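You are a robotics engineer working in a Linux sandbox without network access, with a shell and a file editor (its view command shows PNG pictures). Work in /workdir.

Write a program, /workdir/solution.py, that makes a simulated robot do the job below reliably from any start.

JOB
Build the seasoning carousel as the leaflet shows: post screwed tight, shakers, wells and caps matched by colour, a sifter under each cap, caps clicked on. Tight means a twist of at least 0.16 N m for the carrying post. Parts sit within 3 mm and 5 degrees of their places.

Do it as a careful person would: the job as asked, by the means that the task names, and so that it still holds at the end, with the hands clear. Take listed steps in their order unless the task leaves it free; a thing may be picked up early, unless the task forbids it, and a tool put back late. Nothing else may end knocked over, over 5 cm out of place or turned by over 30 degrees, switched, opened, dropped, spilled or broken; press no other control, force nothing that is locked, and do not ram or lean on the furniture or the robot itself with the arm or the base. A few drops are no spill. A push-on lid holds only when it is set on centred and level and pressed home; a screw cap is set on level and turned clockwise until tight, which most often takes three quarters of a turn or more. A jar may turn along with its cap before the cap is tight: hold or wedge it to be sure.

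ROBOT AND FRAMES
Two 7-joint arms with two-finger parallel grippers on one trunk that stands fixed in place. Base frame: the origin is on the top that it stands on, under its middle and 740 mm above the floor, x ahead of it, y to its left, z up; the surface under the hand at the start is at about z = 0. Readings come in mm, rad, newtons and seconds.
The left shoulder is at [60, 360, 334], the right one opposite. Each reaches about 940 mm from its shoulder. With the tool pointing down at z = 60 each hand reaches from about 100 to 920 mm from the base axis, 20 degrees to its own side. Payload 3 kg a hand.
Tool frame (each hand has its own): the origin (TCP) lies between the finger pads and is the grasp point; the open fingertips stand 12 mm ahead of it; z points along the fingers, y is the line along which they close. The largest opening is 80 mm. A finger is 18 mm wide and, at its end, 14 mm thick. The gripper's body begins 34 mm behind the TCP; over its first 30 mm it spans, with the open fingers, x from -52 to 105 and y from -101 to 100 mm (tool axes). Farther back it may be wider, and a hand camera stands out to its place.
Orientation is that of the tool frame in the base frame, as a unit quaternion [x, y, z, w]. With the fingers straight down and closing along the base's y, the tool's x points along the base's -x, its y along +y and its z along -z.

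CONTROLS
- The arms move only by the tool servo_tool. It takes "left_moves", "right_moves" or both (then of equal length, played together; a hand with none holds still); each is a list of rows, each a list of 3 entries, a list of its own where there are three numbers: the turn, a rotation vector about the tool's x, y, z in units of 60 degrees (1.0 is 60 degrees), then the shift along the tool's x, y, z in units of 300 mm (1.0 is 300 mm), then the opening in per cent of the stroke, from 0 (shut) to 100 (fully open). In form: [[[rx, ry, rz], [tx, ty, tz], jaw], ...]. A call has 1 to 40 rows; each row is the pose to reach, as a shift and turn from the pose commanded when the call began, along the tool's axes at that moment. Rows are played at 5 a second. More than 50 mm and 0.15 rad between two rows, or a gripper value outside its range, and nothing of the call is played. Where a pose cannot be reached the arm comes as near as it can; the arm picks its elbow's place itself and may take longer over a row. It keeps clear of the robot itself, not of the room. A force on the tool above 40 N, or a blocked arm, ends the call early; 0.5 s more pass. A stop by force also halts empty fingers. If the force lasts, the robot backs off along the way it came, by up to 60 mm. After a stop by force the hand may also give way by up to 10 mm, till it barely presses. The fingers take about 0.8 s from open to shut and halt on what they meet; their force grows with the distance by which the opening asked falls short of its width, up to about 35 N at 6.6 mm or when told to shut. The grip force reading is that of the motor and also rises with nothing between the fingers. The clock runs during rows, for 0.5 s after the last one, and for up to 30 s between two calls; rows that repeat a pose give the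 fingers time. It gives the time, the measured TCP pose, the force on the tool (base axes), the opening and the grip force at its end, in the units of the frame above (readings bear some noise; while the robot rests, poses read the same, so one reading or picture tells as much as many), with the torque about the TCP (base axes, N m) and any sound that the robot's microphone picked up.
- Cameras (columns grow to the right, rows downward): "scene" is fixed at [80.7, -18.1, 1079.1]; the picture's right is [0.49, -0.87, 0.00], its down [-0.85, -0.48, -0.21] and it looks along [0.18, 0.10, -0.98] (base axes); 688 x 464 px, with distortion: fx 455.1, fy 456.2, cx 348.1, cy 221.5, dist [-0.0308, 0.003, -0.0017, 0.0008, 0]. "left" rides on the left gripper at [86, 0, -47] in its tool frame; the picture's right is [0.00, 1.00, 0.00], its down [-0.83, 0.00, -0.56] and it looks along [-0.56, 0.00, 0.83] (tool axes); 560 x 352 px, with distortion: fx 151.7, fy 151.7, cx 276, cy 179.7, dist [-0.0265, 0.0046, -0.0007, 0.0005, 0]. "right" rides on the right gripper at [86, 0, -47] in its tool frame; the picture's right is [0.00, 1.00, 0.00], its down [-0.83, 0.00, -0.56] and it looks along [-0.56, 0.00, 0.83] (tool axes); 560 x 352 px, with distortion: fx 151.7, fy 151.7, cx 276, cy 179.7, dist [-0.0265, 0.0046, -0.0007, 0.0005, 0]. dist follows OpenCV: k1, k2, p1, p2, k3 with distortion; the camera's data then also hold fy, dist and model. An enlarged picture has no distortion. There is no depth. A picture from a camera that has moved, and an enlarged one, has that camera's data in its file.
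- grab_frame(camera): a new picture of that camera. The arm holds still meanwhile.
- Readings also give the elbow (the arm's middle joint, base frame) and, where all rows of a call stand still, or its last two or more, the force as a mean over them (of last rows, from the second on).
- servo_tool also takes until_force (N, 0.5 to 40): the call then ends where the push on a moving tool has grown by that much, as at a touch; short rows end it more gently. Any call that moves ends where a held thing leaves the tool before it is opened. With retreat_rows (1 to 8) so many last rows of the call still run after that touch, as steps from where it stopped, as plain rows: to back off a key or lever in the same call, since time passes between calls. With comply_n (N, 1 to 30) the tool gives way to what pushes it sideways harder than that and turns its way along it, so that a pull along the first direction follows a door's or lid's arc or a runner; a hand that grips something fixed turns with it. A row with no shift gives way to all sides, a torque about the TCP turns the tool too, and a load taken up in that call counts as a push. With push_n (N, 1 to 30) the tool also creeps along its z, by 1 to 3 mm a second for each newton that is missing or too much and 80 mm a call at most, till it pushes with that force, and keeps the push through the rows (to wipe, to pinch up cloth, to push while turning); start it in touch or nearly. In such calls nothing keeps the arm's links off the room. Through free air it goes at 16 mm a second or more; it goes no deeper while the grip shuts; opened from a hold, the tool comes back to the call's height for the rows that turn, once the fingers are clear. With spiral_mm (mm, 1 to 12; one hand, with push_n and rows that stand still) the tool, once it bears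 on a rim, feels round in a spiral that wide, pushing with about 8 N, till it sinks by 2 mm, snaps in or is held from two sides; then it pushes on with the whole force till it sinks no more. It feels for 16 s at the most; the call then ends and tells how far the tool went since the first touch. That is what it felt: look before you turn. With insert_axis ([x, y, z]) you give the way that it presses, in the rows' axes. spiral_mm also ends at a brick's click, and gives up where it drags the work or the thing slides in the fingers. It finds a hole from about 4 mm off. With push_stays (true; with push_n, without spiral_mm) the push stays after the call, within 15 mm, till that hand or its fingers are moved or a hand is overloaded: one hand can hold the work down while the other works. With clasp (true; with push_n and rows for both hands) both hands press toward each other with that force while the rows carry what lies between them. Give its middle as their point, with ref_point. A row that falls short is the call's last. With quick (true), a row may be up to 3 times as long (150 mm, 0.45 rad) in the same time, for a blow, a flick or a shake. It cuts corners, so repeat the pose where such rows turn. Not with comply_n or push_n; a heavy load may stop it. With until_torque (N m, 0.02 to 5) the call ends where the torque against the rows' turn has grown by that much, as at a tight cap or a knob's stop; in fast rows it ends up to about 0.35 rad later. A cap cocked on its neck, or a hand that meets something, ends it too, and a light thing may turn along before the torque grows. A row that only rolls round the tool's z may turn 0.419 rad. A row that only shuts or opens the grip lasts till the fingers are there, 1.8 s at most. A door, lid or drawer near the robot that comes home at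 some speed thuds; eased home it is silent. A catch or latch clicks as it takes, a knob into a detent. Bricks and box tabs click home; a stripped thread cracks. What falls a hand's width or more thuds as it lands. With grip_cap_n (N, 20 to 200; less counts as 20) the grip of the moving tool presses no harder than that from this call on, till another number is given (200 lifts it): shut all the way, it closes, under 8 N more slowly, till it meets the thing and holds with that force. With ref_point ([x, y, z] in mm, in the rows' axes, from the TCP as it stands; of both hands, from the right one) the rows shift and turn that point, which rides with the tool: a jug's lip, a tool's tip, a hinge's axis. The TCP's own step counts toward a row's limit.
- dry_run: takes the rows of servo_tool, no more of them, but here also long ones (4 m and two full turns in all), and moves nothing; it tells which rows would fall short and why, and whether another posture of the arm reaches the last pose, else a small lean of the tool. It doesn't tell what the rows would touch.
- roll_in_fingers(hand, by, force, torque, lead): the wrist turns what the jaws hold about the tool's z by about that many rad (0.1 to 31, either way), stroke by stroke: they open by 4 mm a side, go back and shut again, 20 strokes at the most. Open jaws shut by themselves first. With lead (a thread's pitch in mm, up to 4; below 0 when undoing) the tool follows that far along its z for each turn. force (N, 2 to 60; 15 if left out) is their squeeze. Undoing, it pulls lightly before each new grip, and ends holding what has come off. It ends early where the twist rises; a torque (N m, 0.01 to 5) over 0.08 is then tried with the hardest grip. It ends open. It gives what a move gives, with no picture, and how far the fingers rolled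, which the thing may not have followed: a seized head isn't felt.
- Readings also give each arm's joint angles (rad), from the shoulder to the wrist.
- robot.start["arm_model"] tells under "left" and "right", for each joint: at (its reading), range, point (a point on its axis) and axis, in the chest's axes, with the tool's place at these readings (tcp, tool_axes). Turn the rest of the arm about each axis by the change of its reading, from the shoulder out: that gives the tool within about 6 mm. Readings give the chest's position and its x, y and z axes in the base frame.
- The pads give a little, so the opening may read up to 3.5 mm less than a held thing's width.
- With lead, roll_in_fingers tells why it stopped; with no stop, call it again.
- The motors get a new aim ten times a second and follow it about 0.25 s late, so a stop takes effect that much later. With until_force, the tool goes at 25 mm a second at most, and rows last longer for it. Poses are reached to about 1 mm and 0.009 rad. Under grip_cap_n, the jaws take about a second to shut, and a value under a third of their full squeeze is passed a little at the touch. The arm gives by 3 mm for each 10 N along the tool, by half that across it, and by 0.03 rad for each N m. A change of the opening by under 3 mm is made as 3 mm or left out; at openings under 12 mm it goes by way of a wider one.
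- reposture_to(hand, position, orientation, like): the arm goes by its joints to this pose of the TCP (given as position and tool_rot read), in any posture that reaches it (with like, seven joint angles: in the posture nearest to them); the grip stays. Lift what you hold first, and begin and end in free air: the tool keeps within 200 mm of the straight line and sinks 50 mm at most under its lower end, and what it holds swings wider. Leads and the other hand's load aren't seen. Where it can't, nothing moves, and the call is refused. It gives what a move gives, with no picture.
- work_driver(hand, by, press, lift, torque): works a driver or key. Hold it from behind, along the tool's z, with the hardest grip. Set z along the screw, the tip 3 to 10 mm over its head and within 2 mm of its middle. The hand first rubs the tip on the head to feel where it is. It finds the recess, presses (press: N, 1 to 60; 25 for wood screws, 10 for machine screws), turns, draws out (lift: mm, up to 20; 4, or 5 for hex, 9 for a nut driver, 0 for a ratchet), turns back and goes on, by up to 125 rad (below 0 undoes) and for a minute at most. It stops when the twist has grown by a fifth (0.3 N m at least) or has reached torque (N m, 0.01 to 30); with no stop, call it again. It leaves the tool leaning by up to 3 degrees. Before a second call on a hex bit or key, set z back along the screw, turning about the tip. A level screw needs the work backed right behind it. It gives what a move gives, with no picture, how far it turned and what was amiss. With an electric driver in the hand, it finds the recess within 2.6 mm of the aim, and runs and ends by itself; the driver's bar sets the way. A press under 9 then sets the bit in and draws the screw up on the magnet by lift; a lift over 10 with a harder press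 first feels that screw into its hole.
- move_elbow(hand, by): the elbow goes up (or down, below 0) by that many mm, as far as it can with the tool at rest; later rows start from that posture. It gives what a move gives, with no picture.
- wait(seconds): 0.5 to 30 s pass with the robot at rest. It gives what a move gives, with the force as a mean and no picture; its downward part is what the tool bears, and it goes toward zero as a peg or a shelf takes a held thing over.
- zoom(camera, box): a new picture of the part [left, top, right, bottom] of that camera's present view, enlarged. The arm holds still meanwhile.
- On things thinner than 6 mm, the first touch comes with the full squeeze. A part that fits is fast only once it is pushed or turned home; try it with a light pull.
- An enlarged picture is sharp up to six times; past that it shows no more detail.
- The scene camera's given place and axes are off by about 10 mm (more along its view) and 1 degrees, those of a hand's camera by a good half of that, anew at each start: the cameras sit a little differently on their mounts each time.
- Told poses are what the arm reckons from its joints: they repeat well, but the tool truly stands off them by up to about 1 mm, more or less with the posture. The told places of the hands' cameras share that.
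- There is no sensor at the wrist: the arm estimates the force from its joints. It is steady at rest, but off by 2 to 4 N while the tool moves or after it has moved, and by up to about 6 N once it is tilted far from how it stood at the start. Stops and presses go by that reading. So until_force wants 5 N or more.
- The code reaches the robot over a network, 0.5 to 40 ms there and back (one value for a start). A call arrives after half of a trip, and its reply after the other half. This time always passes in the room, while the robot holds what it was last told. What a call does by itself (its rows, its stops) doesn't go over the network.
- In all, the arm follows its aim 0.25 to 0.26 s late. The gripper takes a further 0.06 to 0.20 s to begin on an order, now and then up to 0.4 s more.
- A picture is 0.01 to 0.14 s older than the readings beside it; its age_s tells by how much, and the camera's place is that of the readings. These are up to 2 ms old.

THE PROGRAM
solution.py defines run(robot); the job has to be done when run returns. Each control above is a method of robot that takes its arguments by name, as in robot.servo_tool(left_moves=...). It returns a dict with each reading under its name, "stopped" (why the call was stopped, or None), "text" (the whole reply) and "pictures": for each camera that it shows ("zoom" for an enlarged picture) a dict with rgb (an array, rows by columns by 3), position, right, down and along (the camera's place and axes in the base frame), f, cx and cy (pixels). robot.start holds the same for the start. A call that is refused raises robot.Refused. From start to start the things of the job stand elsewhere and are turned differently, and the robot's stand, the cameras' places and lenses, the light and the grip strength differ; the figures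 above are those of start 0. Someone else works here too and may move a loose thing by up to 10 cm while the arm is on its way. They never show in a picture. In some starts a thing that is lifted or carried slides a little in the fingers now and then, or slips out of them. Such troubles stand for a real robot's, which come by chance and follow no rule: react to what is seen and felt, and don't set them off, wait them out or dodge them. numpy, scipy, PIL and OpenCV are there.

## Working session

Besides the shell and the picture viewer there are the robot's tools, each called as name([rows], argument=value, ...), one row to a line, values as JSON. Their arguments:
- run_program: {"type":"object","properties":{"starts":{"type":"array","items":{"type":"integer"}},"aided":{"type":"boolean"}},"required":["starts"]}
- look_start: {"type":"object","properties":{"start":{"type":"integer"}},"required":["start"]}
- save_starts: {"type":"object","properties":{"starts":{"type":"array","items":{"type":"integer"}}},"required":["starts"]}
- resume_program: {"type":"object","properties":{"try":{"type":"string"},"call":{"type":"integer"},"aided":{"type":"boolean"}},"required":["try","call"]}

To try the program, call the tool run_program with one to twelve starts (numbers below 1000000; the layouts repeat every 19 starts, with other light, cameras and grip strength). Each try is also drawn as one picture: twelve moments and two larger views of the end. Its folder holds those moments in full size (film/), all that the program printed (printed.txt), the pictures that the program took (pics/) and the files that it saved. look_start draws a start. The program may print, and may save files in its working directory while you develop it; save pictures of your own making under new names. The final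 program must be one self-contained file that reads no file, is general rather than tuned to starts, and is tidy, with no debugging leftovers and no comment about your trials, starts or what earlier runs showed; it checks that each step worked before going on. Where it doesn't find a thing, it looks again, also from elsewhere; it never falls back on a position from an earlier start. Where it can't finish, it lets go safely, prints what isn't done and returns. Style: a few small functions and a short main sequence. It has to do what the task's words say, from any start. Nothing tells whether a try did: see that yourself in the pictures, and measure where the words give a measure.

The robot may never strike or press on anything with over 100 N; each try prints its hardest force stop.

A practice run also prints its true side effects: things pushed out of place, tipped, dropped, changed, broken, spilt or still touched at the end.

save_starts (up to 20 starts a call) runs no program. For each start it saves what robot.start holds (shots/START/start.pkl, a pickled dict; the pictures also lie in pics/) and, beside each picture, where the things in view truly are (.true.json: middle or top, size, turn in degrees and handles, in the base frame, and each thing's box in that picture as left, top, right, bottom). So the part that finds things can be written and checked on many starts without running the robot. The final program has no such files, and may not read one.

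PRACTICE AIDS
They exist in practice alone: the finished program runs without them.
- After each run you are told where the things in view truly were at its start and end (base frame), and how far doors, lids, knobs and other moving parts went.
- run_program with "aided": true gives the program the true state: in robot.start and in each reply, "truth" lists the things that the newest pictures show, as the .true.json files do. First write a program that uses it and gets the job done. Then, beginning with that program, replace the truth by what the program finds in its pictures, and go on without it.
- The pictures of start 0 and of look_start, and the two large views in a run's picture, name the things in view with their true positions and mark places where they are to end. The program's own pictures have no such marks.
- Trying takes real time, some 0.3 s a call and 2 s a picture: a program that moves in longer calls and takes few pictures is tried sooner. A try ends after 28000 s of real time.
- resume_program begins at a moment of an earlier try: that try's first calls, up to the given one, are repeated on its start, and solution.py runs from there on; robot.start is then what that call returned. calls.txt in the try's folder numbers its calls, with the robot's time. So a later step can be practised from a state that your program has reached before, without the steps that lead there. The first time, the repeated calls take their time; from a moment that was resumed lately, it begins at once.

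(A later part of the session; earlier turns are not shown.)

```bash
cd /workdir && cat src/a_kin.py src/b_room.py src/c_rig.py
```

```text
import itertools
from collections import namedtuple
from contextlib import contextmanager, suppress
from dataclasses import dataclass, field, replace

import cv2
import numpy as np
from scipy import ndimage
from scipy.optimize import least_squares, linear_sum_assignment
from scipy.spatial.transform import Rotation

# Lengths are in mm; angles are in rad unless they are called degrees.

UP = np.array([0.0, 0.0, 1.0])
HANDS = ("left", "right")
OTHER = {"left": "right", "right": "left"}


class Trouble(Exception):
    """A step that did not work."""


class Lost(Trouble):
    """A part is not where it was thought to be."""


def turn(axis, angle):
    """Rotation matrices about the x, y or z axis (0, 1, 2)."""
    angle = np.asarray(angle, float)
    i, j = (axis + 1) % 3, (axis + 2) % 3
    m = np.zeros(angle.shape + (3, 3))
    m[..., axis, axis] = 1
    m[..., i, i] = m[..., j, j] = np.cos(angle)
    m[..., j, i] = np.sin(angle)
    m[..., i, j] = -np.sin(angle)
    return m


def tool_axes(yaw, lean):
    """Fingers down, camera toward yaw; a positive lean raises the camera (degrees)."""
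    down = np.diag([1.0, -1.0, -1.0])
    return turn(2, np.radians(yaw)) @ turn(1, -np.radians(lean)) @ down


def wrap(angle):
    return (angle + np.pi) % (2 * np.pi) - np.pi


def norm(v):
    return np.linalg.norm(v, axis=-1)


def heading(angle):
    """Level unit vectors at angles from the base's x."""
    return np.stack([np.cos(angle), np.sin(angle), np.zeros_like(angle)], -1)


def grid(*ranges):
    """All combinations of the values, one to a row."""
    return np.stack(np.meshgrid(*ranges, indexing="ij"), -1).reshape(-1, len(ranges)).astype(float)


def around(point, reach, step):
    """A level grid of points round a point."""
    offsets = np.arange(-reach, reach + step / 2, step)
    return point + grid(offsets, offsets, [0])


def in_chunks(function, rows, size):
    """Applies a function to a few rows at a time; its results are joined along their last axis."""
    return np.concatenate([function(rows[k:k + size]) for k in range(0, len(rows), size)], -1)


# ---------------------------------------------------------------- kinematics

QUARTER = np.pi / 2
LINKS = [(0, 334, 0), (0, 0, -QUARTER), (0, 316, QUARTER), (82.5, 0, QUARTER),
         (-82.5, 384, -QUARTER), (0, 0, QUARTER), (88, 0, QUARTER)]
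TOOL_LENGTH, TOOL_TWIST = 207.0, 0.75 * np.pi
JOINT_SIGN = np.array([1, 1, 1, -1, 1, -1, 1])
JOINT_ZERO = np.array([0, 0, 0, 0, 0, np.pi, np.pi / 4])
JOINT_LOW = np.array([-2.862, -1.727, -2.862, 0.105, -2.862, -0.575, -3.647])
JOINT_HIGH = np.array([2.862, 1.727, 2.862, 3.036, 2.862, 3.124, 2.076])
ARM_FOOT = np.array([60.0, -360.0, 0.0])
MIRROR = {"right": np.array([1.0, 1.0, 1.0]), "left": np.array([1.0, -1.0, 1.0])}


def link_frames(hand, q):
    """Origins and axes of the foot, the seven links and the tool, for postures q (n by 7)."""
    angles = q * JOINT_SIGN + JOINT_ZERO
    p = np.tile(ARM_FOOT, (len(q), 1))
    r = np.tile(np.eye(3), (len(q), 1, 1))
    origins, axes = [p], [r]
    for k, (across, along, twist) in enumerate(LINKS):
        r = r @ turn(0, twist)
        p = p + r @ np.array([across, 0, along])
        r = r @ turn(2, angles[:, k])
        origins.append(p)
        axes.append(r)
    origins.append(p + TOOL_LENGTH * r[:, :, 2])
    axes.append(r @ turn(2, TOOL_TWIST) * MIRROR[hand])
    return np.stack(origins, 1) * MIRROR[hand], np.stack(axes, 1) * MIRROR[hand][:, None]


def tool_pose(hand, q):
    origins, axes = link_frames(hand, np.atleast_2d(q))
    shape = np.shape(q)[:-1]
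    return origins[:, -1].reshape(shape + (3,)), axes[:, -1].reshape(shape + (3, 3))


def joint_room(q):
    return np.minimum(q - JOINT_LOW, JOINT_HIGH - q).min(-1)


def postures(hand, points, axes, samples=48):
    """Postures that reach the tool poses, and for each the index of its pose."""
    m = MIRROR[hand]
    index = np.repeat(np.arange(len(points)), samples)
    last = np.tile(np.linspace(JOINT_LOW[6], JOINT_HIGH[6], samples + 2)[1:-1], len(points))
    r7 = (m[:, None] * axes * m)[index] @ turn(2, -TOOL_TWIST)
    r6 = r7 @ turn(2, -last - JOINT_ZERO[6]) @ turn(0, -QUARTER)
    wrist = (points * m)[index] - TOOL_LENGTH * r7[:, :, 2] - LINKS[6][0] * r6[:, :, 0]
    back = ARM_FOOT + LINKS[0][1] * UP - wrist
    upper, fore = complex(-LINKS[3][0], -LINKS[2][1]), complex(*LINKS[4][:2])
    back6 = np.einsum("nij,ni->nj", r6, back)
    found = []
    with np.errstate(invalid="ignore"):
        span = (abs(upper) ** 2 + abs(fore) ** 2 - norm(back) ** 2) / (2 * abs(upper * fore))
        a4 = np.arccos(span) + np.angle(upper) - np.angle(fore)
        back4 = upper * np.exp(-1j * a4) - fore
        rise = np.arcsin(back4.imag / norm(back6[:, :2]))
        for a6 in np.array([rise, np.pi - rise]) - np.arctan2(back6[:, 1], back6[:, 0]):
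            r5 = r6 @ turn(2, -a6) @ turn(0, -QUARTER)
            back5 = np.einsum("nij,ni->nj", r5, back) / back4.real[:, None]
            a5 = np.arctan2(-back5[:, 1], back5[:, 0])
            r3 = r5 @ turn(2, -a5) @ turn(0, QUARTER) @ turn(2, -a4) @ turn(0, -QUARTER)
            for s in (1, -1):
                found.append(np.stack([
                    np.arctan2(s * r3[:, 1, 2], s * r3[:, 0, 2]), s * np.arccos(r3[:, 2, 2]),
                    np.arctan2(s * r3[:, 2, 1], -s * r3[:, 2, 0]), -wrap(a4), a5,
                    wrap(np.pi - a6 - 1) + 1, last], 1))
        q = np.concatenate(found)
        valid = joint_room(q) > 0
    return q[valid], np.tile(index, 4)[valid]


def follow(hand, q, points, axes, steps=4):
    """Postures passed when the tool goes straight to a pose with the least joint motion."""
    p0, r0 = tool_pose(hand, q)
    swing = Rotation.from_matrix(axes @ r0.swapaxes(-1, -2)).as_rotvec()
    passed = []
    for share in np.arange(1, steps + 1) / steps:
        p, r = p0 + share * (points - p0), Rotation.from_rotvec(share * swing).as_matrix() @ r0
        for _ in range(2):
            origins, frames = link_frames(hand, q)
            spin = frames[:, 1:8, :, 2] * JOINT_SIGN[:, None] * MIRROR[hand][1]
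            jacobian = np.concatenate([np.cross(spin, origins[:, 8:] - origins[:, 1:8]) / 300, spin], 2)
            twist = Rotation.from_matrix(r @ frames[:, 8].swapaxes(1, 2)).as_rotvec()
            error = np.concatenate([(p - origins[:, 8]) / 300, twist], 1)
            gram = jacobian.swapaxes(1, 2) @ jacobian + 1e-3 * np.eye(6)
            q = q + (jacobian @ np.linalg.solve(gram, error[..., None]))[..., 0]
        passed.append(q)
    return np.stack(passed, 1)


# ---------------------------------------------------------------- clearance

def row_of(a, b, count, radius):
    return [(*p, radius) for p in np.linspace(a, b, count)]


def both_sides(balls):
    return balls + [(x, -y, z, r) for x, y, z, r in balls]


# The robot as balls (x, y, z, radius) in the frames of its links; 8 is the tool.
ARM_BALLS = {
    0: row_of((0, 0, 10), (0, 0, 120), 4, 66) + both_sides([(-45, 30, 15, 60), (-100, 30, 25, 60)]) + [(-60, 0, 75, 62)],
    1: row_of((0, 0, -170), (0, 0, -120), 2, 57) + [(0, -35, -60, 57)] + row_of((0, -25, 0), (0, -75, 0), 2, 58),
    2: row_of((0, 0, 25), (0, 0, 75), 2, 58) + [(0, -60, 35, 57)] + row_of((0, -120, 0), (0, -170, 0), 2, 57),
    3: [(0, 0, -95, 57), (35, 25, -50, 55)] + row_of((82, 25, 0), (82, 62, 0), 2, 55),
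    4: row_of((0, 0, 25), (0, 0, 62), 2, 55) + [(-45, 50, 25, 55), (-82, 95, 0, 57)],
    5: [(0, 0, -225, 56), (0, 35, -180, 48)] + row_of((0, 70, -135), (0, 88, -50), 3, 36) + [(0, 35, 0, 50), (0, 82, 0, 50)],
    6: [(0, 0, 5, 50), (45, 5, 0, 46)] + row_of((88, -15, 0), (88, 38, 0), 2, 47),
    8: [(0, 0, -135, 47)] + both_sides([(0, 62, -130, 28)] + row_of((0, 12, -88), (0, 78, -88), 4, 27)
                                      + row_of((0, 11, -60), (0, 80, -60), 4, 24)
                                      + row_of((11, 7, -44), (11, 92, -44), 6, 9)
                                      + row_of((-11, 7, -44), (-11, 92, -44), 6, 9) + [(-46, 10, -51.5, 8)])
    + [(-40, 0, -70, 20), (90, 0, -69, 23), (55, 0, -86, 14)],
}
BALL_LINK = np.array([k for k, balls in ARM_BALLS.items() for _ in balls])
BALLS = np.array([b for balls in ARM_BALLS.values() for b in balls], float)
MAST = np.array([(-5, 0, 25, -50, 1200), (0, 0, 72, -50, 140)], float)
ROBOT_FEET = [(np.zeros(3), 60)] + [(ARM_FOOT * MIRROR[hand], 66) for hand in HANDS]
LEAFLET_SLOPE, LEAFLET_HEIGHT, LEAFLET_WIDTH = np.radians(62), 285.0, 430.0


def finger_balls(gap):
    half = gap / 2
    return np.array(both_sides([(3, half + 7, 5, 7), (-3, half + 7, 5, 7), (0, half + 8, -6, 9), (0, half + 17, -26, 12)]))


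def place_balls(hand, q, extra):
    """Centres, radii and link numbers of the arm's balls and of extra ones that ride with the tool."""
    balls = np.concatenate([BALLS, extra])
    link = np.concatenate([BALL_LINK, np.full(len(extra), 9)])
    origins, axes = link_frames(hand, q)
    centres = np.concatenate([origins[:, min(k, 8), None] + balls[link == k, :3] @ axes[:, min(k, 8)].swapaxes(1, 2)
                              for k in np.unique(link)], 1)
    return centres.astype(np.float32), balls[:, 3].astype(np.float32), link


def ball_gap(a, radii_a, b, radii_b):
    square = (a * a).sum(-1)[..., :, None] + (b * b).sum(-1)[..., None, :] - 2 * a @ b.swapaxes(-1, -2)
    return (np.sqrt(np.maximum(square, 0)) - radii_a[:, None] - radii_b).min((-1, -2))


def cylinder_gap(centres, radii, cylinders):
    """Least gap to upright cylinders (x, y, radius, bottom, top)."""
    x, y, radius, bottom, top = np.array(cylinders, np.float32).reshape(-1, 5).T[..., None, None]
    side = np.sqrt((centres[..., 0] - x) ** 2 + (centres[..., 1] - y) ** 2) - radius
    end = np.maximum(bottom - centres[..., 2], centres[..., 2] - top)
    return (np.sqrt(np.maximum(side, 0) ** 2 + np.maximum(end, 0) ** 2) - radii).min((0, 2), initial=1000)


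def self_gap(centres, radii, link):
    def between(a, b):
        return ball_gap(centres[:, a], radii[a], centres[:, b], radii[b])
    return np.minimum.reduce([
        between(link <= 2, (link == 5) | (link == 6)) - 2, between((link >= 1) & (link <= 4), link >= 8) - 11,
        between(link == 0, link >= 8) + 8, between(link == 5, (link >= 8) & (radii < 40)) + 25])


def column_gap(points, axes):
    """The controller keeps a rough hull of the gripper well away from the feet of the arms."""
    hull = np.array(both_sides([(0, 47, 0, 20), (0, 86, -53, 25)]) + [(89, 0, -64, 23), (-5, 0, -47, 52)])
    columns = [(ARM_FOOT[0], side * ARM_FOOT[1], 87, 0, 200) for side in (1, -1)]
    return cylinder_gap(points[:, None] + hull[:, :3] @ axes.swapaxes(1, 2), hull[:, 3], columns)


@dataclass
class Room:
    """What stands round the robot. What is not seen yet is taken to be near and high."""
    right: float = -430.0
    left: float = 430.0
    front: float = 760.0
    leaflet: tuple = (420.0, 0.0, 0.0, 1400.0)  # x, y and yaw of its lower edge, and its width
    clutter: float = 110.0
    parts: list = field(default_factory=list)
    surveyed: bool = False

    def fixed_gap(self, centres, radii):
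        """Gap to the walls, the curtain, the cabinet beside the table, the camera mast and the leaflet."""
        x, y, z = np.moveaxis(centres, -1, 0)
        wall = y - (self.right - 85)
        curtain = np.hypot(np.maximum(y - (self.right - 40), 0), np.maximum(230 - x, 0))
        cabinet = np.hypot(np.maximum(self.left - y, 0), np.maximum(z - 60, 0))
        *middle, yaw, width = self.leaflet
        behind, beside, _ = np.moveaxis((centres - [*middle, 0]) @ turn(2, yaw), -1, 0)
        face = np.maximum(z * np.cos(LEAFLET_SLOPE) - behind * np.sin(LEAFLET_SLOPE), z - LEAFLET_HEIGHT)
        leaflet = np.hypot(np.maximum(face, 0), np.maximum(np.abs(beside) - width / 2, 0))
        gap = np.minimum.reduce([wall - 20, curtain - 20, cabinet, self.front - x, leaflet - 10, 1000 - z])
        return np.minimum((gap - radii).min(1), cylinder_gap(centres, radii, MAST) - 10)

    def part_gap(self, centres, radii, skip=()):
        solids = [solid for part in self.parts if part not in skip for solid in part.solids()]
        return cylinder_gap(centres, radii, solids)

    def mounted(self):
        return [part for part in self.parts if part.mounted]

    def loose(self):
        return [part for part in self.parts if not part.mounted]

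    @contextmanager
    def supposing(self, parts):
        """For planning: the room as it would be with these parts."""
        real, self.parts = self.parts, parts
        try:
            yield
        finally:
            self.parts = real

    def find(self, kind, colour="", mounted=False):
        """The parts of a kind, and of a colour if they have one."""
        return [part for part in self.parts
                if part.kind is kind and part.mounted == mounted and part.colour in ("", colour or part.colour)]


# ---------------------------------------------------------------- the robot

FULL_GAP = 80.0
PARKED = np.array([0.1, -1.0, 0.0, 2.2, 0.0, 1.9, 0.0])
NO_LOAD = np.zeros((0, 4))
Lens = namedtuple("Lens", "at axes focal centre size")


class Rig:
    """The robot with its last readings, its loads and its picture of the room."""

    def __init__(self, robot):
        self.robot, self.read, self.room = robot, dict(robot.start), Room()
        self.jaw = {hand: FULL_GAP for hand in HANDS}
        self.hold = {hand: None for hand in HANDS}
        self.mount = {hand: np.zeros(6) for hand in HANDS}
        self.lens = {hand: self.lens_of(hand, robot.start["pictures"][hand]) for hand in HANDS}
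        self.snaps = 0
        self.shunned = {hand: [] for hand in HANDS}
        self.random = np.random.default_rng(0)

    def call(self, control, **arguments):
        try:
            reply = getattr(self.robot, control)(**arguments)
        except self.robot.Refused as refusal:
            raise Trouble(f"{control} was refused: {refusal}") from None
        self.read.update(reply)
        self.snaps += any(line.startswith("heard") and "snap" in line for line in reply["text"].splitlines())
        return reply

    def lens_of(self, hand, picture):
        axes = np.array([picture[name] for name in ("right", "down", "along")]) @ self.axes(hand)
        return Lens((picture["position"] - self.point(hand)) @ self.axes(hand), axes, picture["f"],
                    np.array([picture["cx"], picture["cy"]]), picture["rgb"].shape[1::-1])

    def joints(self, hand):
        return np.array(self.read[hand + "_joint angles"])

    def width(self, hand):
        return self.read[hand + "_width"]

    def point(self, hand):
        return np.array(self.read[hand + "_position"])

    def axes(self, hand):
        return Rotation.from_quat(self.read[hand + "_tool_rot"]).as_matrix()

    def yaw(self, hand):
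        across = self.axes(hand)[:, 1]
        return np.degrees(np.arctan2(across[0], -across[1]))

    def load(self, hand):
        return self.hold[hand].balls() if self.hold[hand] else NO_LOAD

    def rows(self, hand, point, axes=None, step=25.0, rest=0):
        """Rows for a straight move of the tool."""
        now = self.axes(hand)
        shift = now.T @ (point - self.point(hand))
        swing = np.zeros(3) if axes is None else Rotation.from_matrix(now.T @ axes).as_rotvec()
        count = int(np.clip(np.ceil(max(norm(shift) / step, norm(swing) / 0.1)), 1, 40 - rest))
        shares = [*np.arange(1, count + 1) / count, *[1.0] * rest]
        opening = 100 * self.jaw[hand] / FULL_GAP
        return [[(s * swing * 3 / np.pi).tolist(), (s * shift / 300).tolist(), opening] for s in shares]

    def glide(self, hand, point, axes=None, step=25.0, rest=0, **options):
        return self.call("servo_tool", **{hand + "_moves": self.rows(hand, point, axes, step, rest)}, **options)

    def set_jaw(self, hand, gap, **options):
        self.jaw[hand] = gap
        return self.glide(hand, self.point(hand), rest=2, **options)

    def gaps(self, hand, q, gap=None, load=None, skip=(), keep=22.0, other=None):
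        """For postures q: the room left round the arm, and the gap to the parts and the table.

        keep is how far the arm is to stay from itself; other is the other arm's posture.
        """
        def measure(some):
            centres, radii, link = place_balls(hand, some, extra)
            moving, body = link >= 3, np.arange(len(link)) < len(BALLS)
            arm = np.minimum.reduce([
                np.minimum(self_gap(centres, radii, link), column_gap(*tool_pose(hand, some))) - keep,
                400 * (joint_room(some) - 0.03),
                ball_gap(centres[:, moving], radii[moving], others[0], other_radii) - 20,
                self.room.fixed_gap(centres[:, moving], radii[moving])])
            table = (centres[:, moving & body, 2] - radii[moving & body]).min(1) - self.room.clutter
            return arm, np.minimum(table, self.room.part_gap(centres[:, link >= 5], radii[link >= 5], skip))

        gap = self.width(hand) if gap is None else gap
        extra = np.concatenate([finger_balls(gap), self.load(hand) if load is None else load])
        other = self.joints(OTHER[hand]) if other is None else other
        others, other_radii, _ = place_balls(OTHER[hand], other[None], finger_balls(FULL_GAP))
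        return in_chunks(measure, q, 100)


# ---------------------------------------------------------------- travel

MOST_TILT = 20.0


def joint_distance(a, b):
    return norm((a - b) * [1, 1, 0.8, 0.8, 0.5, 0.5, 0.3])


def joint_line(a, b, step):
    return np.linspace(a, b, int(np.abs(b - a).max() / step) + 2)


def way_test(rig, hand, ends, tilt, load, other):
    """A test of postures on the way; it asks no more room than the two ends have."""
    def lowest(q):
        centres, radii, link = place_balls(hand, q, np.concatenate([finger_balls(FULL_GAP), load]))
        return (centres[:, link == 9, 2] - radii[link == 9]).min(1)

    arm, parts = rig.gaps(hand, ends, load=load, other=other)
    need = min(arm.min() - 3, 2), min(parts.min() - 3, 18), min(lowest(ends).min() - 3, max(80, 30 + rig.room.clutter))
    upright, last = tool_pose(hand, ends)[1][:, 2]
    tilt = min(tilt + np.degrees(np.arccos(min(upright @ last, 1))), 180)

    def passes(q):
        arm, parts = rig.gaps(hand, q, load=load, other=other)
        level = tool_pose(hand, q)[1][:, 2] @ upright >= np.cos(np.radians(tilt))
        return (arm > need[0]) & (parts > need[1]) & (lowest(q) > need[2]) & level
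    return passes


def via_postures(rig, hand, ends, count=160):
    """Postures above and between the two ends, with the tool leaning as at either."""
    points, axes = tool_pose(hand, ends)
    share = rig.random.uniform(-0.2, 1.2, (count, 1)).clip(0, 1)
    points = points[0] + share * (points[1] - points[0]) + rig.random.normal([40, 0, 90], [70, 70, 70], (count, 3))
    axes = turn(2, rig.random.normal(0, 1.2, count)) @ axes[(share[:, 0] > 0.5).astype(int)]
    q = postures(hand, points, axes, 24)[0]
    mixed = ends[0] + rig.random.uniform(0, 1, (count, 7)) * (ends[1] - ends[0]) + rig.random.normal(0, 0.25, (count, 7))
    return np.concatenate([q, mixed])


def plan_way(rig, hand, start, goal, load, other=None):
    """Corner postures of a clear way by the joints, or None. A load is kept upright."""
    ends = np.array([start, goal])
    passes = way_test(rig, hand, ends, MOST_TILT if len(load) else 180.0, load, other)

    def clear(a, b):
        line = joint_line(a, b, 0.04)
        return passes(line[3::6]).all() and passes(line).all() if len(line) > 4 else passes(line).all()

    if clear(start, goal):
        return [start, goal]
    vias = via_postures(rig, hand, ends)
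    vias = vias[np.argsort(joint_distance(start, vias) + joint_distance(vias, goal))]
    vias = np.concatenate([vias[:300], rig.random.permutation(vias[300:])[:300]])
    trees = [[start]], [[goal]]
    for via in vias[passes(vias)][:120]:
        joined = []
        for tree in trees:
            nearest = sorted(tree, key=lambda way: joint_distance(way[-1], via) + 0.5 * len(way))
            way = next((way for way in nearest[:2] if clear(way[-1], via)), None)
            if way:
                tree.append(way + [via])
                joined.append(way)
        if len(joined) == 2:
            return joined[0] + [via] + joined[1][::-1]
    return None


def drive(rig, hand, way):
    """Plays a planned way in short joint moves; tells whether the robot took them all."""
    for a, b in zip(way, way[1:]):
        for q in joint_line(a, b, 0.9)[1:]:
            point, axes = tool_pose(hand, q)
            try:
                reply = rig.call("reposture_to", hand=hand, position=point.tolist(), like=q.tolist(),
                                 orientation=Rotation.from_matrix(axes).as_quat().tolist())
            except Trouble:
                return False
            if reply["stopped"]:
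                raise Trouble(f"the {hand} arm stopped on its way: {reply['stopped']}")
    return True


def travel(rig, hand, goals):
    """Goes to the first of the postures that a clear way leads to."""
    for goal in goals:
        way = plan_way(rig, hand, rig.joints(hand), goal, rig.load(hand))
        if way and drive(rig, hand, way):
            return goal
    raise Trouble(f"no clear way for the {hand} arm")


def park(rig, hand):
    if np.abs(rig.joints(hand) - PARKED).max() > 0.25:
        travel(rig, hand, [PARKED] * 4)


def go_to_any(rig, hand, points, axes, spare=2.0):
    """Takes the empty hand to whichever of the poses is roomy and near."""
    park(rig, OTHER[hand])
    q = postures(hand, points, axes)[0]
    q = q[np.argsort(joint_distance(rig.joints(hand), q))[:1500]]
    if len(q):
        arm, parts = rig.gaps(hand, q)
        cost = joint_distance(rig.joints(hand), q) - 0.04 * np.minimum(arm, 30) + 3 * (arm < spare)
        q = q[[k for k in np.argsort(cost) if arm[k] > 2 and parts[k] > 20]]
    travel(rig, hand, q[:40:8])
```

```bash
cd /workdir && cat src/d_sight.py src/e_parts.py
```

```text
# ---------------------------------------------------------------- pictures

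# Round things are told by their outlines. A rim is (radius, height, first, last): it shows where
# the line of sight rises between these angles (degrees) from its outward direction.
# A wall is (radius, bottom, top): its two flanks show.
Outline = namedtuple("Outline", "rims walls")
NEAR, FAR, ROUND = (0, 88), (92, 180), (0, 180)


class View:
    """A picture with the place of its camera, put right by the error of the camera's mount."""

    def __init__(self, picture, mount):
        self.picture = picture
        self.tones = np.log(picture["rgb"].astype(np.float32) + 12)
        self.slopes = {}
        self.place(mount)

    def place(self, mount):
        told = np.array([self.picture[name] for name in ("right", "down", "along")])
        self.eye = np.array(self.picture["position"]) + mount[:3] @ told
        self.axes = Rotation.from_rotvec(mount[3:]).as_matrix() @ told

    def pixels(self, points):
        local = (points - self.eye) @ self.axes.T
        depth = np.maximum(local[..., 2:], 1.0)
        return local[..., :2] / depth * self.picture["f"] + [self.picture["cx"], self.picture["cy"]]

    def scale(self, point):
        """Pixels to the mm at a point."""
        return self.picture["f"] / ((point - self.eye) @ self.axes[2])

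    def blur(self, points, slack):
        """The blur that lets edges lie off by a slack (mm) at the points."""
        return np.clip(round(2 * slack * self.scale(points.reshape(-1, 3).mean(0))) / 2, 1, 12)

    def shows(self, points, margin=0.0):
        """Which points lie in the picture by a margin (mm), and above the fingers."""
        local = (points - self.eye) @ self.axes.T
        pixels, edge = self.pixels(points), margin * self.scale(points)[..., None]
        inside = (pixels > edge) & (pixels < self.tones.shape[1::-1] - edge)
        return inside.all(-1) & (local[..., 1] + margin < 0.42 * local[..., 2])

    def sample(self, image, pixels):
        """Values of an image at pixels; not a number outside it."""
        rows = pixels.reshape(-1, pixels.shape[-2], 2).astype(np.float32)
        values = cv2.remap(image, rows, None, cv2.INTER_LINEAR, borderValue=[np.nan] * 4)
        return values.reshape(pixels.shape[:-1] + image.shape[2:])

    def contrast(self, pixels, normals, blur):
        """The size of a step in colour across and along an edge."""
        if blur not in self.slopes:
            smooth = cv2.GaussianBlur(self.tones, (0, 0), blur)
            x, y = (cv2.Sobel(smooth, -1, *d) * (np.hypot(blur, 1) * 2.5 / 8) for d in ((1, 0), (0, 1)))
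            x, y = (2.5 * g - 1.9 * g.mean(2, keepdims=True) for g in (x, y))
            self.slopes[blur] = np.dstack([(x * x).sum(2), (x * y).sum(2), (y * y).sum(2)])
        xx, xy, yy = np.moveaxis(self.sample(self.slopes[blur], pixels), -1, 0)
        across = xx * normals[..., 0] ** 2 + 2 * xy * normals[..., 0] * normals[..., 1] + yy * normals[..., 1] ** 2
        return across, xx + yy - across


def outline_points(outline, base, axis, eye, spacing):
    """Points and directions of an outline for bases (n by 3), and which of them the eye can see."""
    to_eye = eye - base
    rise = to_eye @ axis
    toward = to_eye - rise[:, None] * axis
    away = np.maximum(norm(toward), 1e-6)
    toward = (toward / away[:, None])[:, None]
    beside = np.cross(axis, toward)
    points, directions, shown = [], [], []
    for radius, height, first, last in outline.rims:
        angle = np.linspace(0, 2 * np.pi, int(np.clip(2 * np.pi * radius / spacing, 16, 120)), endpoint=False)[:, None]
        points.append(base[:, None] + height * axis + radius * (np.cos(angle) * toward + np.sin(angle) * beside))
        directions.append(np.cos(angle) * beside - np.sin(angle) * toward)
        sight = np.degrees(np.arctan2(rise[:, None] - height, away[:, None] * np.cos(angle.T) - radius))
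        shown.append((sight >= first) & (sight <= last))
    for radius, bottom, top in outline.walls:
        count = int((top - bottom) / spacing / 1.5) + 1
        height = np.tile(np.linspace(bottom, top, count + 2)[1:-1], 2)[:, None]
        share = np.minimum(radius / away, 1)[:, None, None]
        side = np.repeat([-1, 1], count)[:, None] * np.sqrt(1 - share ** 2)
        points.append(base[:, None] + height * axis + radius * (share * toward + side * beside))
        directions.append(np.broadcast_to(axis, points[-1].shape))
        shown.append(np.broadcast_to(share[:, 0] < 0.7, points[-1].shape[:2]))
    return np.concatenate(points, 1), np.concatenate(directions, 1), np.concatenate(shown, 1)


def edge_lines(view, points, directions):
    """Pixels and normals in the picture of edges through points."""
    pixels = view.pixels(points)
    along = view.pixels(points + 0.1 * directions) - pixels
    return pixels, along[..., ::-1] * [1, -1] / (norm(along)[..., None] + 1e-9)


def edge_match(view, points, directions, blur):
    """From -1 to 1, how well the picture has such edges."""
    across, along = view.contrast(*edge_lines(view, points, directions), blur)
    return np.nan_to_num((across - 2 * along) / (across + 2 * along + 0.06 ** 2))


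def outline_score(view, outline, bases, slack=1.0):
    """For each base, how well the picture has the outline of a thing that stands there."""
    def score(some):
        points, directions, shown = outline_points(outline, some, UP, view.eye, 3.0 + slack)
        return (edge_match(view, points, directions, blur) * shown).sum(1) / np.maximum(shown.sum(1), 1)

    blur = view.blur(bases, slack)
    return in_chunks(score, bases, 300)


def outline_pixels(view, outline, base, axis=UP):
    points, directions, shown = outline_points(outline, base[None], axis, view.eye, 2.0)
    return *edge_lines(view, points[0], directions[0]), shown[0]


def edge_pixels(view, pixels, normals, reach):
    """For each outline pixel the edge near it, and how much to trust that edge."""
    offsets = np.linspace(-reach, reach, 41)
    across, along = view.contrast(pixels[:, None] + offsets[:, None] * normals[:, None], normals[:, None], 1.2)
    strength = np.sqrt(np.nan_to_num(across - along).clip(0))
    peak = (strength == ndimage.maximum_filter1d(strength, 5, axis=1)) & (np.abs(offsets) < reach)
    merit = peak * strength / (strength + 0.25) * np.exp(-(offsets / reach) ** 2)
    best = merit.argmax(1)
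    found = strength[np.arange(len(best)), best] * (merit.max(1) > 0)
    weight = (strength - 0.7 * found[:, None]).clip(0) * (np.abs(offsets - offsets[best, None]) < 2) + 1e-9
    shift = (weight * offsets).sum(1) / weight.sum(1)
    return pixels + shift[:, None] * normals, found ** 2 / (found ** 2 + 0.08 ** 2)


def fit_outlines(scene, start, spread, reaches=(2.0, 1.0, 0.7)):
    """Moves parameters till the outlines of scene(parameters) lie on edges; spread is how well each is known.

    scene gives a list of (view, outline, base, axis). Returns the parameters and the share that lies on edges.
    """
    def traced(values):
        return [outline_pixels(*thing) for thing in scene(values)]

    def misses(values):
        return np.concatenate([((pixels - edge) * normals).sum(1) / scale
                               for (pixels, _, _), (edge, _, normals, scale) in zip(traced(values), targets)])

    values, spread = np.array(start, float), np.asarray(spread, float)
    for reach in reaches:
        targets = []
        for (view, _, base, _), (pixels, normals, shown) in zip(scene(values), traced(values)):
            edge, trust = edge_pixels(view, pixels, normals, max(reach * view.scale(base), 2.0))
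            targets.append((edge, np.where(shown, trust, np.nan), normals, view.scale(base)))
        trust = np.concatenate([target[1] for target in targets])
        miss = misses(values)
        slope = np.stack([(misses(values + 0.01 * step) - miss) / 0.01 for step in np.diag(spread)], 1)
        change = np.zeros(len(values))
        for _ in range(8):
            weight = np.nan_to_num(trust) / (1 + ((miss + slope @ change) / (0.35 * reach)) ** 2) ** 2
            change = -np.linalg.solve(slope.T * weight @ slope + 0.5 * np.eye(len(values)),
                                      slope.T * weight @ miss + 0.5 * (values - start) / spread)
        values = values + change * spread
    return values, np.nanmean(trust * (np.abs(miss + slope @ change) < 0.5 * reach))


def photograph(rig, hand, points):
    """An enlarged picture that takes in the points, placed in the frame of the tool's readings."""
    lens = rig.lens[hand]
    local = ((points - rig.point(hand)) @ rig.axes(hand) - lens.at) @ lens.axes.T
    pixels = np.clip(local[:, :2] / np.maximum(local[:, 2:], 1) * lens.focal + lens.centre, 0, lens.size)
    box = [*np.floor(pixels.min(0)), *np.ceil(pixels.max(0))]
    rig.call("wait", seconds=0.5)
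    picture = rig.call("zoom", camera=hand, box=[int(side) for side in box])["pictures"]["zoom"]
    return View(dict(picture, position=rig.point(hand) + rig.axes(hand) @ lens.at), rig.mount[hand])


def drum(base, radius, height):
    """Points on the rims of an upright drum."""
    ring = base + radius * heading(np.arange(12) * np.pi / 6)
    return np.concatenate([ring, ring + height * UP])


# ---------------------------------------------------------------- the parts

@dataclass(eq=False)
class Kind:
    name: str
    count: int
    solids: list              # (radius, bottom, top)
    outline: Outline
    least_score: float = 0.5  # of its outline, seen from afar
    paint: tuple = None       # (radius, height) of a ring that has its colour
    width: float = None       # where the fingers take it
    tips: float = None        # the fingertips' height on it
    most_lean: float = 90.0   # of the fingers on it (degrees)
    lift: float = None        # how far it goes straight up and down
    under: "Kind" = None      # what it is mounted on
    rise: float = None        # its base over the base of that
    depth: float = None       # how far it is guided on the way into its seat
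    drop: float = 0.0         # how far over its seat it is let go
    details: tuple = ()       # rims that show only from near

    def __post_init__(self):
        self.radius, _, self.height = np.max(self.solids, 0)
        self.close_outline = Outline(self.outline.rims + list(self.details), self.outline.walls)


FOOT = Kind("foot", 1, [(70, 0, 16), (8, 0, 68)], Outline(
    [(70, 0, *NEAR), (70, 12, 0, 135), (67, 16, *ROUND), (8, 54.5, 0, 135), (3.6, 67.5, *FAR)], [(8, 18, 54)]))
BEARING = Kind("bearing", 1, [(26, 0, 9)], Outline(
    [(26, 9, *ROUND), (8.7, 8, *ROUND), (26, 3, 0, 70), (26, 6, 0, 70)], []),
    width=52, tips=1.5, lift=62, under=FOOT, rise=16, depth=33, drop=7)
TURNTABLE = Kind("turntable", 1, [(98, 0, 20), (17, 0, 30)], Outline(
    [(98, 8, *FAR), (98, 0, *NEAR), (17, 30, *ROUND), (8.5, 30, *ROUND)], []), 0.35,
    width=34, tips=11, most_lean=15, lift=53, under=FOOT, rise=25, depth=31)
WELL = Kind("well", 5, [(27.5, 0, 20)], Outline(
    [(27.5, 8, *NEAR), (27.5, 19.6, *FAR), (24, 19.3, *NEAR), (24, 8, 100, 180)], []), paint=(26, 20))
POST = Kind("post", 1, [(12, 0, 82), (16, 82, 108)], Outline(
    [(13, 108, *ROUND), (16, 104.8, 0, 130), (15.9, 87.7, *NEAR), (12, 14, 0, 80), (12, 0, 0, 70)],
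    [(16, 89, 104), (7, 18, 66), (12, 1, 13)]), 0.28,
    width=32, tips=86, most_lean=0, lift=30, under=TURNTABLE, rise=31, depth=12)
SHAKER = Kind("shaker", 5, [(23, 0, 56), (20.5, 56, 68)], Outline(
    [(23.2, 17.7, 0, 82), (23.2, 45.8, 0, 82), (21.5, 51.9, *FAR), (17, 55.9, *ROUND), (23, 55.9, *ROUND)],
    [(23.2, 18, 45)]), 0.36, paint=(23.2, 31),
    width=46, tips=35, lift=41, under=WELL, rise=8, depth=12,
    details=((17, 68, *NEAR), (20.5, 68, *FAR), (20.5, 56, *NEAR), (21.5, 3, 0, 82), (23, 0, 0, 82)))
SIFTER = Kind("sifter", 5, [(20.5, 0, 15)], Outline([(20.5, 14.3, *FAR), (20.5, 8, *NEAR)], []),
              width=41, tips=8, lift=20, under=SHAKER, rise=60, depth=8,
              details=((19.6, 15, *NEAR), (20.5, 14.3, 0, 70), (1.75, 15, *ROUND), (16.5, 0.9, 0, 45)))
CAP = Kind("cap", 5, [(25, 0, 23)], Outline([(24.6, 22.3, *FAR), (24.6, 0, *NEAR)], [(24.7, 1, 22)]), paint=(16, 23),
           width=50, tips=7, lift=31, under=SIFTER, rise=-5, depth=20)
CAROUSEL = Kind("carousel", 1, [(98, 0, 45), (92, 45, 111), (16, 111, 164)], Outline([], []))
LOOSE_KINDS = (BEARING, TURNTABLE, POST, SHAKER, SIFTER, CAP)
WELL_CIRCLE = 67.0

# Colours as (log red/green, log yellow/blue).
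COLOURS = {"blue": (-0.2, -0.5), "yellow": (0.15, 0.95), "red": (0.8, 0.45), "black": (0.02, 0.05), "green": (-0.33, 0.22)}


@dataclass(eq=False)
class Part:
    """base is the middle of its underside; what is mounted over a well has that well's colour."""
    kind: Kind
    base: np.ndarray
    colour: str = ""
    mounted: bool = False

    def __str__(self):
        return f"{self.colour} {self.kind.name}".strip()

    def solids(self):
        x, y, z = self.base
        return [(x, y, radius, z + bottom, z + top) for radius, bottom, top in self.kind.solids]


@dataclass
class Hold:
    """A part in the fingers: its base in the tool's frame, and the tool's lean that sets it upright."""
    part: Part
    base: np.ndarray
    lean: float
    marks: tuple = None  # points and directions of the part's edges, from its base

    def axis(self):
        return tool_axes(0, self.lean)[2]

    def balls(self):
        rings = []
        for radius, bottom, top in self.part.kind.solids:
            ring = (radius - 9) * heading(np.linspace(0, 2 * np.pi, int(radius / 2.5) + 1)[1:])
            heights = np.linspace(bottom + 4, top - 4, int((top - bottom) / 24) + 1) if top > 24 else [top / 2]
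            rings += [ring + height * UP for height in heights]
        centres = np.concatenate(rings) @ tool_axes(0, self.lean) + self.base
        return np.c_[centres, np.full(len(centres), 10.0)]


def paint_of(views, kind, base):
    """The colour of a part's paint ring, as far as the views show it."""
    radius, height = kind.paint
    outward = heading(np.arange(24) * np.pi / 12)
    points, tones = base + radius * outward + height * UP, []
    for view in views:
        facing = ((view.eye - points) * outward).sum(1) > 0.15 * norm(view.eye - points)
        shown = view.shows(points) & (facing | (kind is not SHAKER))
        tones.append(view.sample(view.tones, view.pixels(points)[None])[0, shown])
    tones = np.concatenate(tones)
    red, green, blue = np.median(tones[np.isfinite(tones[:, 0])], 0) if np.isfinite(tones).any() else np.zeros(3)
    return np.array([red - green, (red + green) / 2 - blue])


def deal_colours(paints, names=tuple(COLOURS)):
    """Gives each paint another of the colours, so that they fit best."""
    misfit = norm(np.reshape(paints, (-1, 1, 2)) - np.reshape([COLOURS[name] for name in names], (-1, 2))) ** 2
    return [names[k] for k in linear_sum_assignment(misfit)[1]]
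```

```bash
cd /workdir && cat src/f_survey.py src/g_close.py
```

```text
# ---------------------------------------------------------------- looking round

def joint_score(views, outline, bases, slack):
    """An outline's score over those of the views that show each base."""
    total, count = np.zeros(len(bases)), np.full(len(bases), 0.3)
    for view in views:
        shown = view.shows(bases + max(rim[1] for rim in outline.rims) * UP, 20) & view.shows(bases, 20)
        if shown.any():
            total[shown] += outline_score(view, outline, bases[shown], slack=slack)
            count[shown] += 1
    return total / count


def likely_places(views, outline, room, count):
    """The best (score, base) of an outline on the table."""
    xs, ys = np.arange(50, 640, 5), np.arange(room.right, room.left, 5)
    bases = grid(xs, ys, [0])
    score = joint_score(views, outline, bases, 2.5)
    peaks = np.flatnonzero(score == ndimage.maximum_filter(score.reshape(len(xs), -1), 5).ravel())
    places = []
    for peak in peaks[np.argsort(-score[peaks])][:count]:
        near = around(bases[peak], 4, 1)
        fine = joint_score(views, outline, near, 1.0)
        places.append((fine.max(), near[fine.argmax()]))
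    return sorted(places, key=lambda place: -place[0])


def line_scores(views, starts, ends):
    """How well straight edges between pairs of points are seen."""
    def score(lines):
        points = lines[:, :1] + np.linspace(0, 1, 30)[:, None] * lines[:, 1:]
        total, count = 0.0, 5.0
        for view in views:
            shown = view.shows(points)
            total += (edge_match(view, points, lines[:, 1:] / 100, view.blur((starts + ends) / 2, 3.0)) * shown).sum(1)
            count += shown.sum(1)
        return total / count
    return in_chunks(score, np.stack([starts, ends - starts], 1), 3000)


def table_edge(view, side):
    """The y of the first long straight edge to a side (1 or -1) of the arms, or of the last table in view."""
    y, slant = grid(side * np.arange(380, 900, 4), np.arange(-8, 9, 4)).T
    starts, ends = np.c_[np.full(len(y), 170), y - slant, 0 * y], np.c_[np.full(len(y), 480), y + slant, 0 * y]
    score = line_scores([view], starts, ends)
    found = (score > 0.6) | ~view.shows((starts + ends) / 2, 10) | (np.abs(y) == np.abs(y).max())
    return y[found.argmax()]


def find_leaflet(views, room, margin):
    """Finds the leaflet that leans at the back of the table by its lower edge and its sides."""
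    def edges(poses):
        middle, half = poses * [1, 1, 0], LEAFLET_WIDTH / 2 * heading(poses[:, 2] + QUARTER)
        return middle - half, middle + half

    poses = grid(np.arange(400, 640, 5), np.arange(room.right + 200, room.left - 200, 45), np.arange(-0.7, 0.7, 0.02))
    poses = poses[np.argsort(-line_scores(views, *edges(poses)))[:40]]
    poses = (poses + np.arange(-90, 91, 3)[:, None, None] * heading(poses[:, 2] + QUARTER)).reshape(-1, 3)
    rise = 70 * (np.cos(LEAFLET_SLOPE) * heading(poses[:, 2]) + np.sin(LEAFLET_SLOPE) * UP)
    score = 2 * line_scores(views, *edges(poses)) + sum(line_scores(views, end, end + rise) for end in edges(poses))
    if score.max() / 4 > 0.35:
        room.leaflet = (*poses[score.argmax()], LEAFLET_WIDTH + 2 * margin)


def look_from(rig, hand, point, distance, leans, yaws=np.arange(0, 360, 15)):
    """Takes the empty hand to where its camera has a point before it."""
    lens = rig.lens[hand]
    axes = np.array([tool_axes(yaw, lean) for yaw in yaws for lean in leans])
    sight = np.array([0, -0.2, 0.98]) @ lens.axes
    go_to_any(rig, hand, point - axes @ (lens.at + distance * sight), axes)


def overview(rig, y, x, reach=100):
    """A picture of the table's whole depth, from high above."""
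    hand = "left" if y > 0 else "right"
    look_from(rig, hand, np.array([x, y, 0]), 430, [22], [180, 172, 188])
    return photograph(rig, hand, np.array([(x - 280, y - reach, 0), (x + 300, y + reach, 0)]))


def find_foot(view, near, reach):
    """The foot's place as one picture shows it, its height taken from its size."""
    bases = around(near, reach, 2)
    base = bases[outline_score(view, FOOT.outline, bases, slack=2).argmax()]
    sight = (view.eye - base) / norm(view.eye - base)
    bases = np.concatenate([around(base + nearer * sight, 3, 1) for nearer in np.arange(-24, 25, 2)])
    base = bases[outline_score(view, FOOT.outline, bases, slack=0.6).argmax()]
    return fit_outlines(lambda place: [(view, FOOT.outline, place, UP)], base, [5, 5, 8], (1.5, 1.0, 0.7))


def fit_mount(views, bases, high):
    """The error of a camera's mount and the foot's place that make the views agree, and how well they do.

    The arm errs a little differently in the high views than in the low ones.
    """
    def scene(values):
        for view in views:
            view.place(values[:6])
        return [(view, FOOT.outline, np.append(values[6:8] + up * values[8:], 0), UP) for view, up in zip(views, high)]

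    def misses(values):
        gaps = [view.eye + seen @ view.axes - base for (view, _, base, _), seen in zip(scene(values), sights)]
        return np.concatenate([*gaps, (values - start) / spread / 4])

    start, spread = np.r_[np.zeros(6), bases[0][:2], 0, 0], np.array([6, 6, 8, 0.01, 0.01, 0.01, 20, 20, 0.7, 0.7])
    sights = [view.axes @ (base - view.eye) for view, base in zip(views, bases)]
    rough = least_squares(misses, start, x_scale=spread, loss="soft_l1").x
    values, share = fit_outlines(scene, rough, spread, (1.5, 1.0, 0.7, 0.7))
    return values[:6], np.append(values[6:8], 0), share


def calibrate(rig, hand, foot):
    """Finds the error of a camera's mount: the wrist rolls the camera round the foot at two heights."""
    views, bases, high = [], [], []
    axes = tool_axes(np.arange(0, 360, 30), 0)
    for up, offset in enumerate([(0, 0, 150), (50, 0, 290)]):
        go_to_any(rig, hand, np.tile(foot.base + offset, (len(axes), 1)), axes, spare=20)
        for roll in np.linspace(JOINT_LOW[6] + 0.5, JOINT_HIGH[6] - 0.5, 4)[::-1 if up else 1]:
            try:
                travel(rig, hand, [np.append(rig.joints(hand)[:6], roll)])
            except Trouble:
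                continue
            view = photograph(rig, hand, drum(foot.base, 100, 30))
            base, share = find_foot(view, foot.base, 36)
            if share > 0.3:
                views, bases, high = views + [view], bases + [base], high + [up]
    if len(views) < 6:
        raise Trouble(f"the {hand} camera has too few views of the foot")
    rig.mount[hand], foot.base, share = fit_mount(views, bases, high)
    if share < 0.35:
        raise Trouble(f"the {hand} camera's views of the foot do not agree")


def foot_place(views, room):
    score, base = likely_places(views, FOOT.outline, room, 3)[0]
    if score < 0.4:
        raise Trouble("the foot was not found")
    return base


def follow_foot(views, room):
    """While the foot shows, it is seen whether someone has moved it."""
    if not room.find(TURNTABLE, mounted=True):
        shift = foot_place(views, room) - room.find(FOOT, mounted=True)[0].base
        for part in room.mounted() if norm(shift) > 10 else []:
            part.base = part.base + shift


def find_room(rig):
    """Finds the table's edges, the leaflet and the foot."""
    room, views = rig.room, []
    for y in np.array([150, -150]) + rig.random.uniform(-30, 30):
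        views.append(overview(rig, y, 330, 900))
    room.left, room.right = table_edge(views[0], 1), table_edge(views[1], -1)
    find_leaflet(views, room, 80)
    room.parts = [Part(FOOT, foot_place(views, room), mounted=True)]


def pick_out(views, room, wanted):
    """Loose parts that the views show, up to so many of each kind; the surest are taken first."""
    places = [(score + (kind is TURNTABLE), kind, base) for kind, count in wanted.items() if count
              for score, base in likely_places(views, kind.outline, room, count + 14) if score > kind.least_score]
    found = []
    for _, kind, base in sorted(places, key=lambda place: -place[0]):
        taken = [(part.base, part.kind.radius) for part in room.mounted() + found] + ROBOT_FEET
        if (sum(part.kind is kind for part in found) < wanted[kind]
                and all(norm((base - other)[:2]) > radius + min(kind.radius - 8, 40) for other, radius in taken)):
            found.append(Part(kind, base))
    for kind in (SHAKER, CAP):
        coloured = [part for part in found if part.kind is kind]
        names = [name for name in COLOURS if not room.find(kind, name, mounted=True)]
        for part, name in zip(coloured, deal_colours([paint_of(views, kind, part.base) for part in coloured], names)):
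            part.colour = name
    return found


def survey(rig):
    """Looks over the table for all parts that are not mounted yet, again from elsewhere while any is missing."""
    room, views = rig.room, []
    room.clutter = Room.clutter
    wanted = {kind: kind.count - sum(part.kind is kind for part in room.mounted()) for kind in LOOSE_KINDS}
    for x, count in (330, 4), (420, 5), (250, 3):
        for y in np.linspace(room.left - 220, room.right + 220, count) + rig.random.uniform(-25, 25):
            try:
                views.append(overview(rig, y, x))
            except Trouble:
                continue
        with suppress(Trouble):
            follow_foot(views, room)
        found = pick_out(views, room, wanted)
        if len(found) == sum(wanted.values()):
            break
    find_leaflet(views, room, 15)
    room.parts, room.clutter, room.surveyed = room.mounted() + found, 0.0, True


# ---------------------------------------------------------------- looking closely

SLIDE_DOUBT = np.array([0.03, 0.04, 0.01, 0.01])
SLIDE_PROOF = 0.12


def locate(view, part, reach=12.0, rise=0.5):
    """Puts a part's base where the picture shows it, near where it was thought to be."""
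    outline = part.kind.close_outline
    bases = around(part.base, reach, 1.5)
    bases = around(bases[outline_score(view, outline, bases, slack=1.2).argmax()], 2, 0.5)
    base = bases[outline_score(view, outline, bases, slack=0.4).argmax()]
    base, share = fit_outlines(lambda place: [(view, outline, place, UP)], base, [3, 3, rise], (1.2, 0.8, 0.6))
    if share < 0.5 * part.kind.least_score:
        raise Lost(f"the {part} is not where it was")
    part.base = np.append(base[:2], part.base[2])
    return base


def look_at(rig, hand, part):
    view = photograph(rig, hand, drum(part.base, part.kind.radius + 20, part.kind.height))
    return locate(view, part)


def mark_edges(view, hold, point, axes):
    """The hold with those edges of its part that the picture shows, just where it shows them."""
    base, upright = point + axes @ hold.base, tool_axes(0, hold.lean) @ axes.T
    points, directions, shown = outline_points(hold.part.kind.close_outline, base[None], upright[2], view.eye, 2.5)
    points, directions = points[shown], directions[shown]
    pixels, normals = edge_lines(view, points, directions)
    edges, _ = edge_pixels(view, pixels, normals, 1.6 * view.scale(point))
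    points = points + (edges - pixels) / view.scale(points)[:, None] @ view.axes[:2]
    clear = edge_match(view, points, directions, view.blur(point, 0.5)) > 0.5
    if clear.mean() < 0.25:
        raise Lost(f"the {hold.part} is not seen between the fingers")
    return replace(hold, marks=((points[clear] - base) @ upright.T, directions[clear] @ upright.T))


def fit_hold(view, hold, point, axes):
    """How a part lies now in the fingers of a tool at a pose, and how well its marked edges fit there."""
    def slid(slides):
        upright = tool_axes(0, hold.lean + slides[:, 3])
        return hold.base + (pivot + slides[:, :3]) @ tool_axes(0, hold.lean) - pivot @ upright, upright

    def best(slides, slack):
        bases, upright = slid(slides)
        points, directions = (mark @ upright @ axes.T for mark in hold.marks)
        match = edge_match(view, point + bases[:, None] @ axes.T + points, directions, view.blur(point, slack)).mean(1)
        k = (match - norm(slides * SLIDE_DOUBT)).argmax()
        return slides[k], match[k]

    pivot = (hold.part.kind.tips + 8) * UP
    fine = grid(np.arange(-1.5, 1.6, 0.5), [-0.5, 0, 0.5], np.arange(-1.5, 1.6, 0.5), np.arange(-3, 3.1))
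    rough, _ = best(grid(np.arange(-6, 6.1, 1.5), [0], np.arange(-15, 9.1, 1.5), np.arange(-15, 15.1, 3)), 1.0)
    slide, match = best(rough + fine, 0.5)
    staying = best(fine / 2, 0.5)[1]
    if match < staying + SLIDE_PROOF:
        return hold, staying
    return replace(hold, base=slid(slide[None])[0][0], lean=hold.lean + slide[3]), match


def hold_picture(rig, hand):
    """A picture of the held part, with its hold and the tool's pose."""
    hold, point, axes = rig.hold[hand], rig.point(hand), rig.axes(hand)
    corners = (hold.balls()[:, None, :3] + 20 * np.r_[np.eye(3), -np.eye(3)]).reshape(-1, 3)
    return photograph(rig, hand, point + corners @ axes.T), hold, point, axes


def look_at_hold(rig, hand):
    """Measures whether the part has slid in the fingers since it was taken."""
    hold, match = fit_hold(*hold_picture(rig, hand))
    if match < 0.2:
        raise Trouble(f"the {hold.part} lies askew in the fingers")
    rig.hold[hand] = hold


def look_from_above(rig, part):
    """Measures a part's place on the carousel from well above it, and gives the picture."""
    hand = "left" if part.base[1] < 0 else "right"
    look_from(rig, hand, part.base, 300, [22, 10, 34])
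    view = photograph(rig, hand, drum(part.base, part.kind.radius + 20, part.kind.height))
    locate(view, part)
    return view


def find_wells(rig):
    """Finds the five wells of the mounted turntable and their colours."""
    table = rig.room.find(TURNTABLE, mounted=True)[0]
    view = look_from_above(rig, table)
    rings = table.base + WELL_CIRCLE * heading(np.radians(np.arange(360)))
    score = outline_score(view, WELL.outline, rings).reshape(5, 72).mean(0)
    if score.max() < 0.4:
        raise Trouble("the wells were not found")
    bases = rings[score.argmax()::72]
    colours = deal_colours([paint_of([view], WELL, base) for base in bases])
    rig.room.parts += [Part(WELL, base, colour, True) for base, colour in zip(bases, colours)]


def search_seat(rig, kind, colour):
    """A part that is not on the table may have fallen into its seat."""
    for under in rig.room.find(kind.under, colour, mounted=True):
        part = Part(kind, under.base + kind.rise * UP, colour if kind.paint else "")
        with suppress(Lost):
            look_from_above(rig, part)
            rig.room.parts.append(part)


def carry_along(room, moved, was):
    """A mounted part was seen to have moved: the turntable has turned, or the foot has slid."""
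    centre = room.find(FOOT, mounted=True)[0].base
    spin = np.eye(3)
    if moved.colour:
        spin = turn(2, np.angle(complex(*(moved.base - centre)[:2]) / complex(*(was - centre)[:2])))
    shift = moved.base - centre - spin @ (was - centre)
    for part in room.mounted():
        if part is not moved:
            part.base = centre + shift + spin @ (part.base - centre)


def look_at_seat(rig, hand, under):
    """Measures the place of the mounted part that the next one goes on."""
    was = under.base
    look_at(rig, hand, under)
    carry_along(rig.room, under, was)
```

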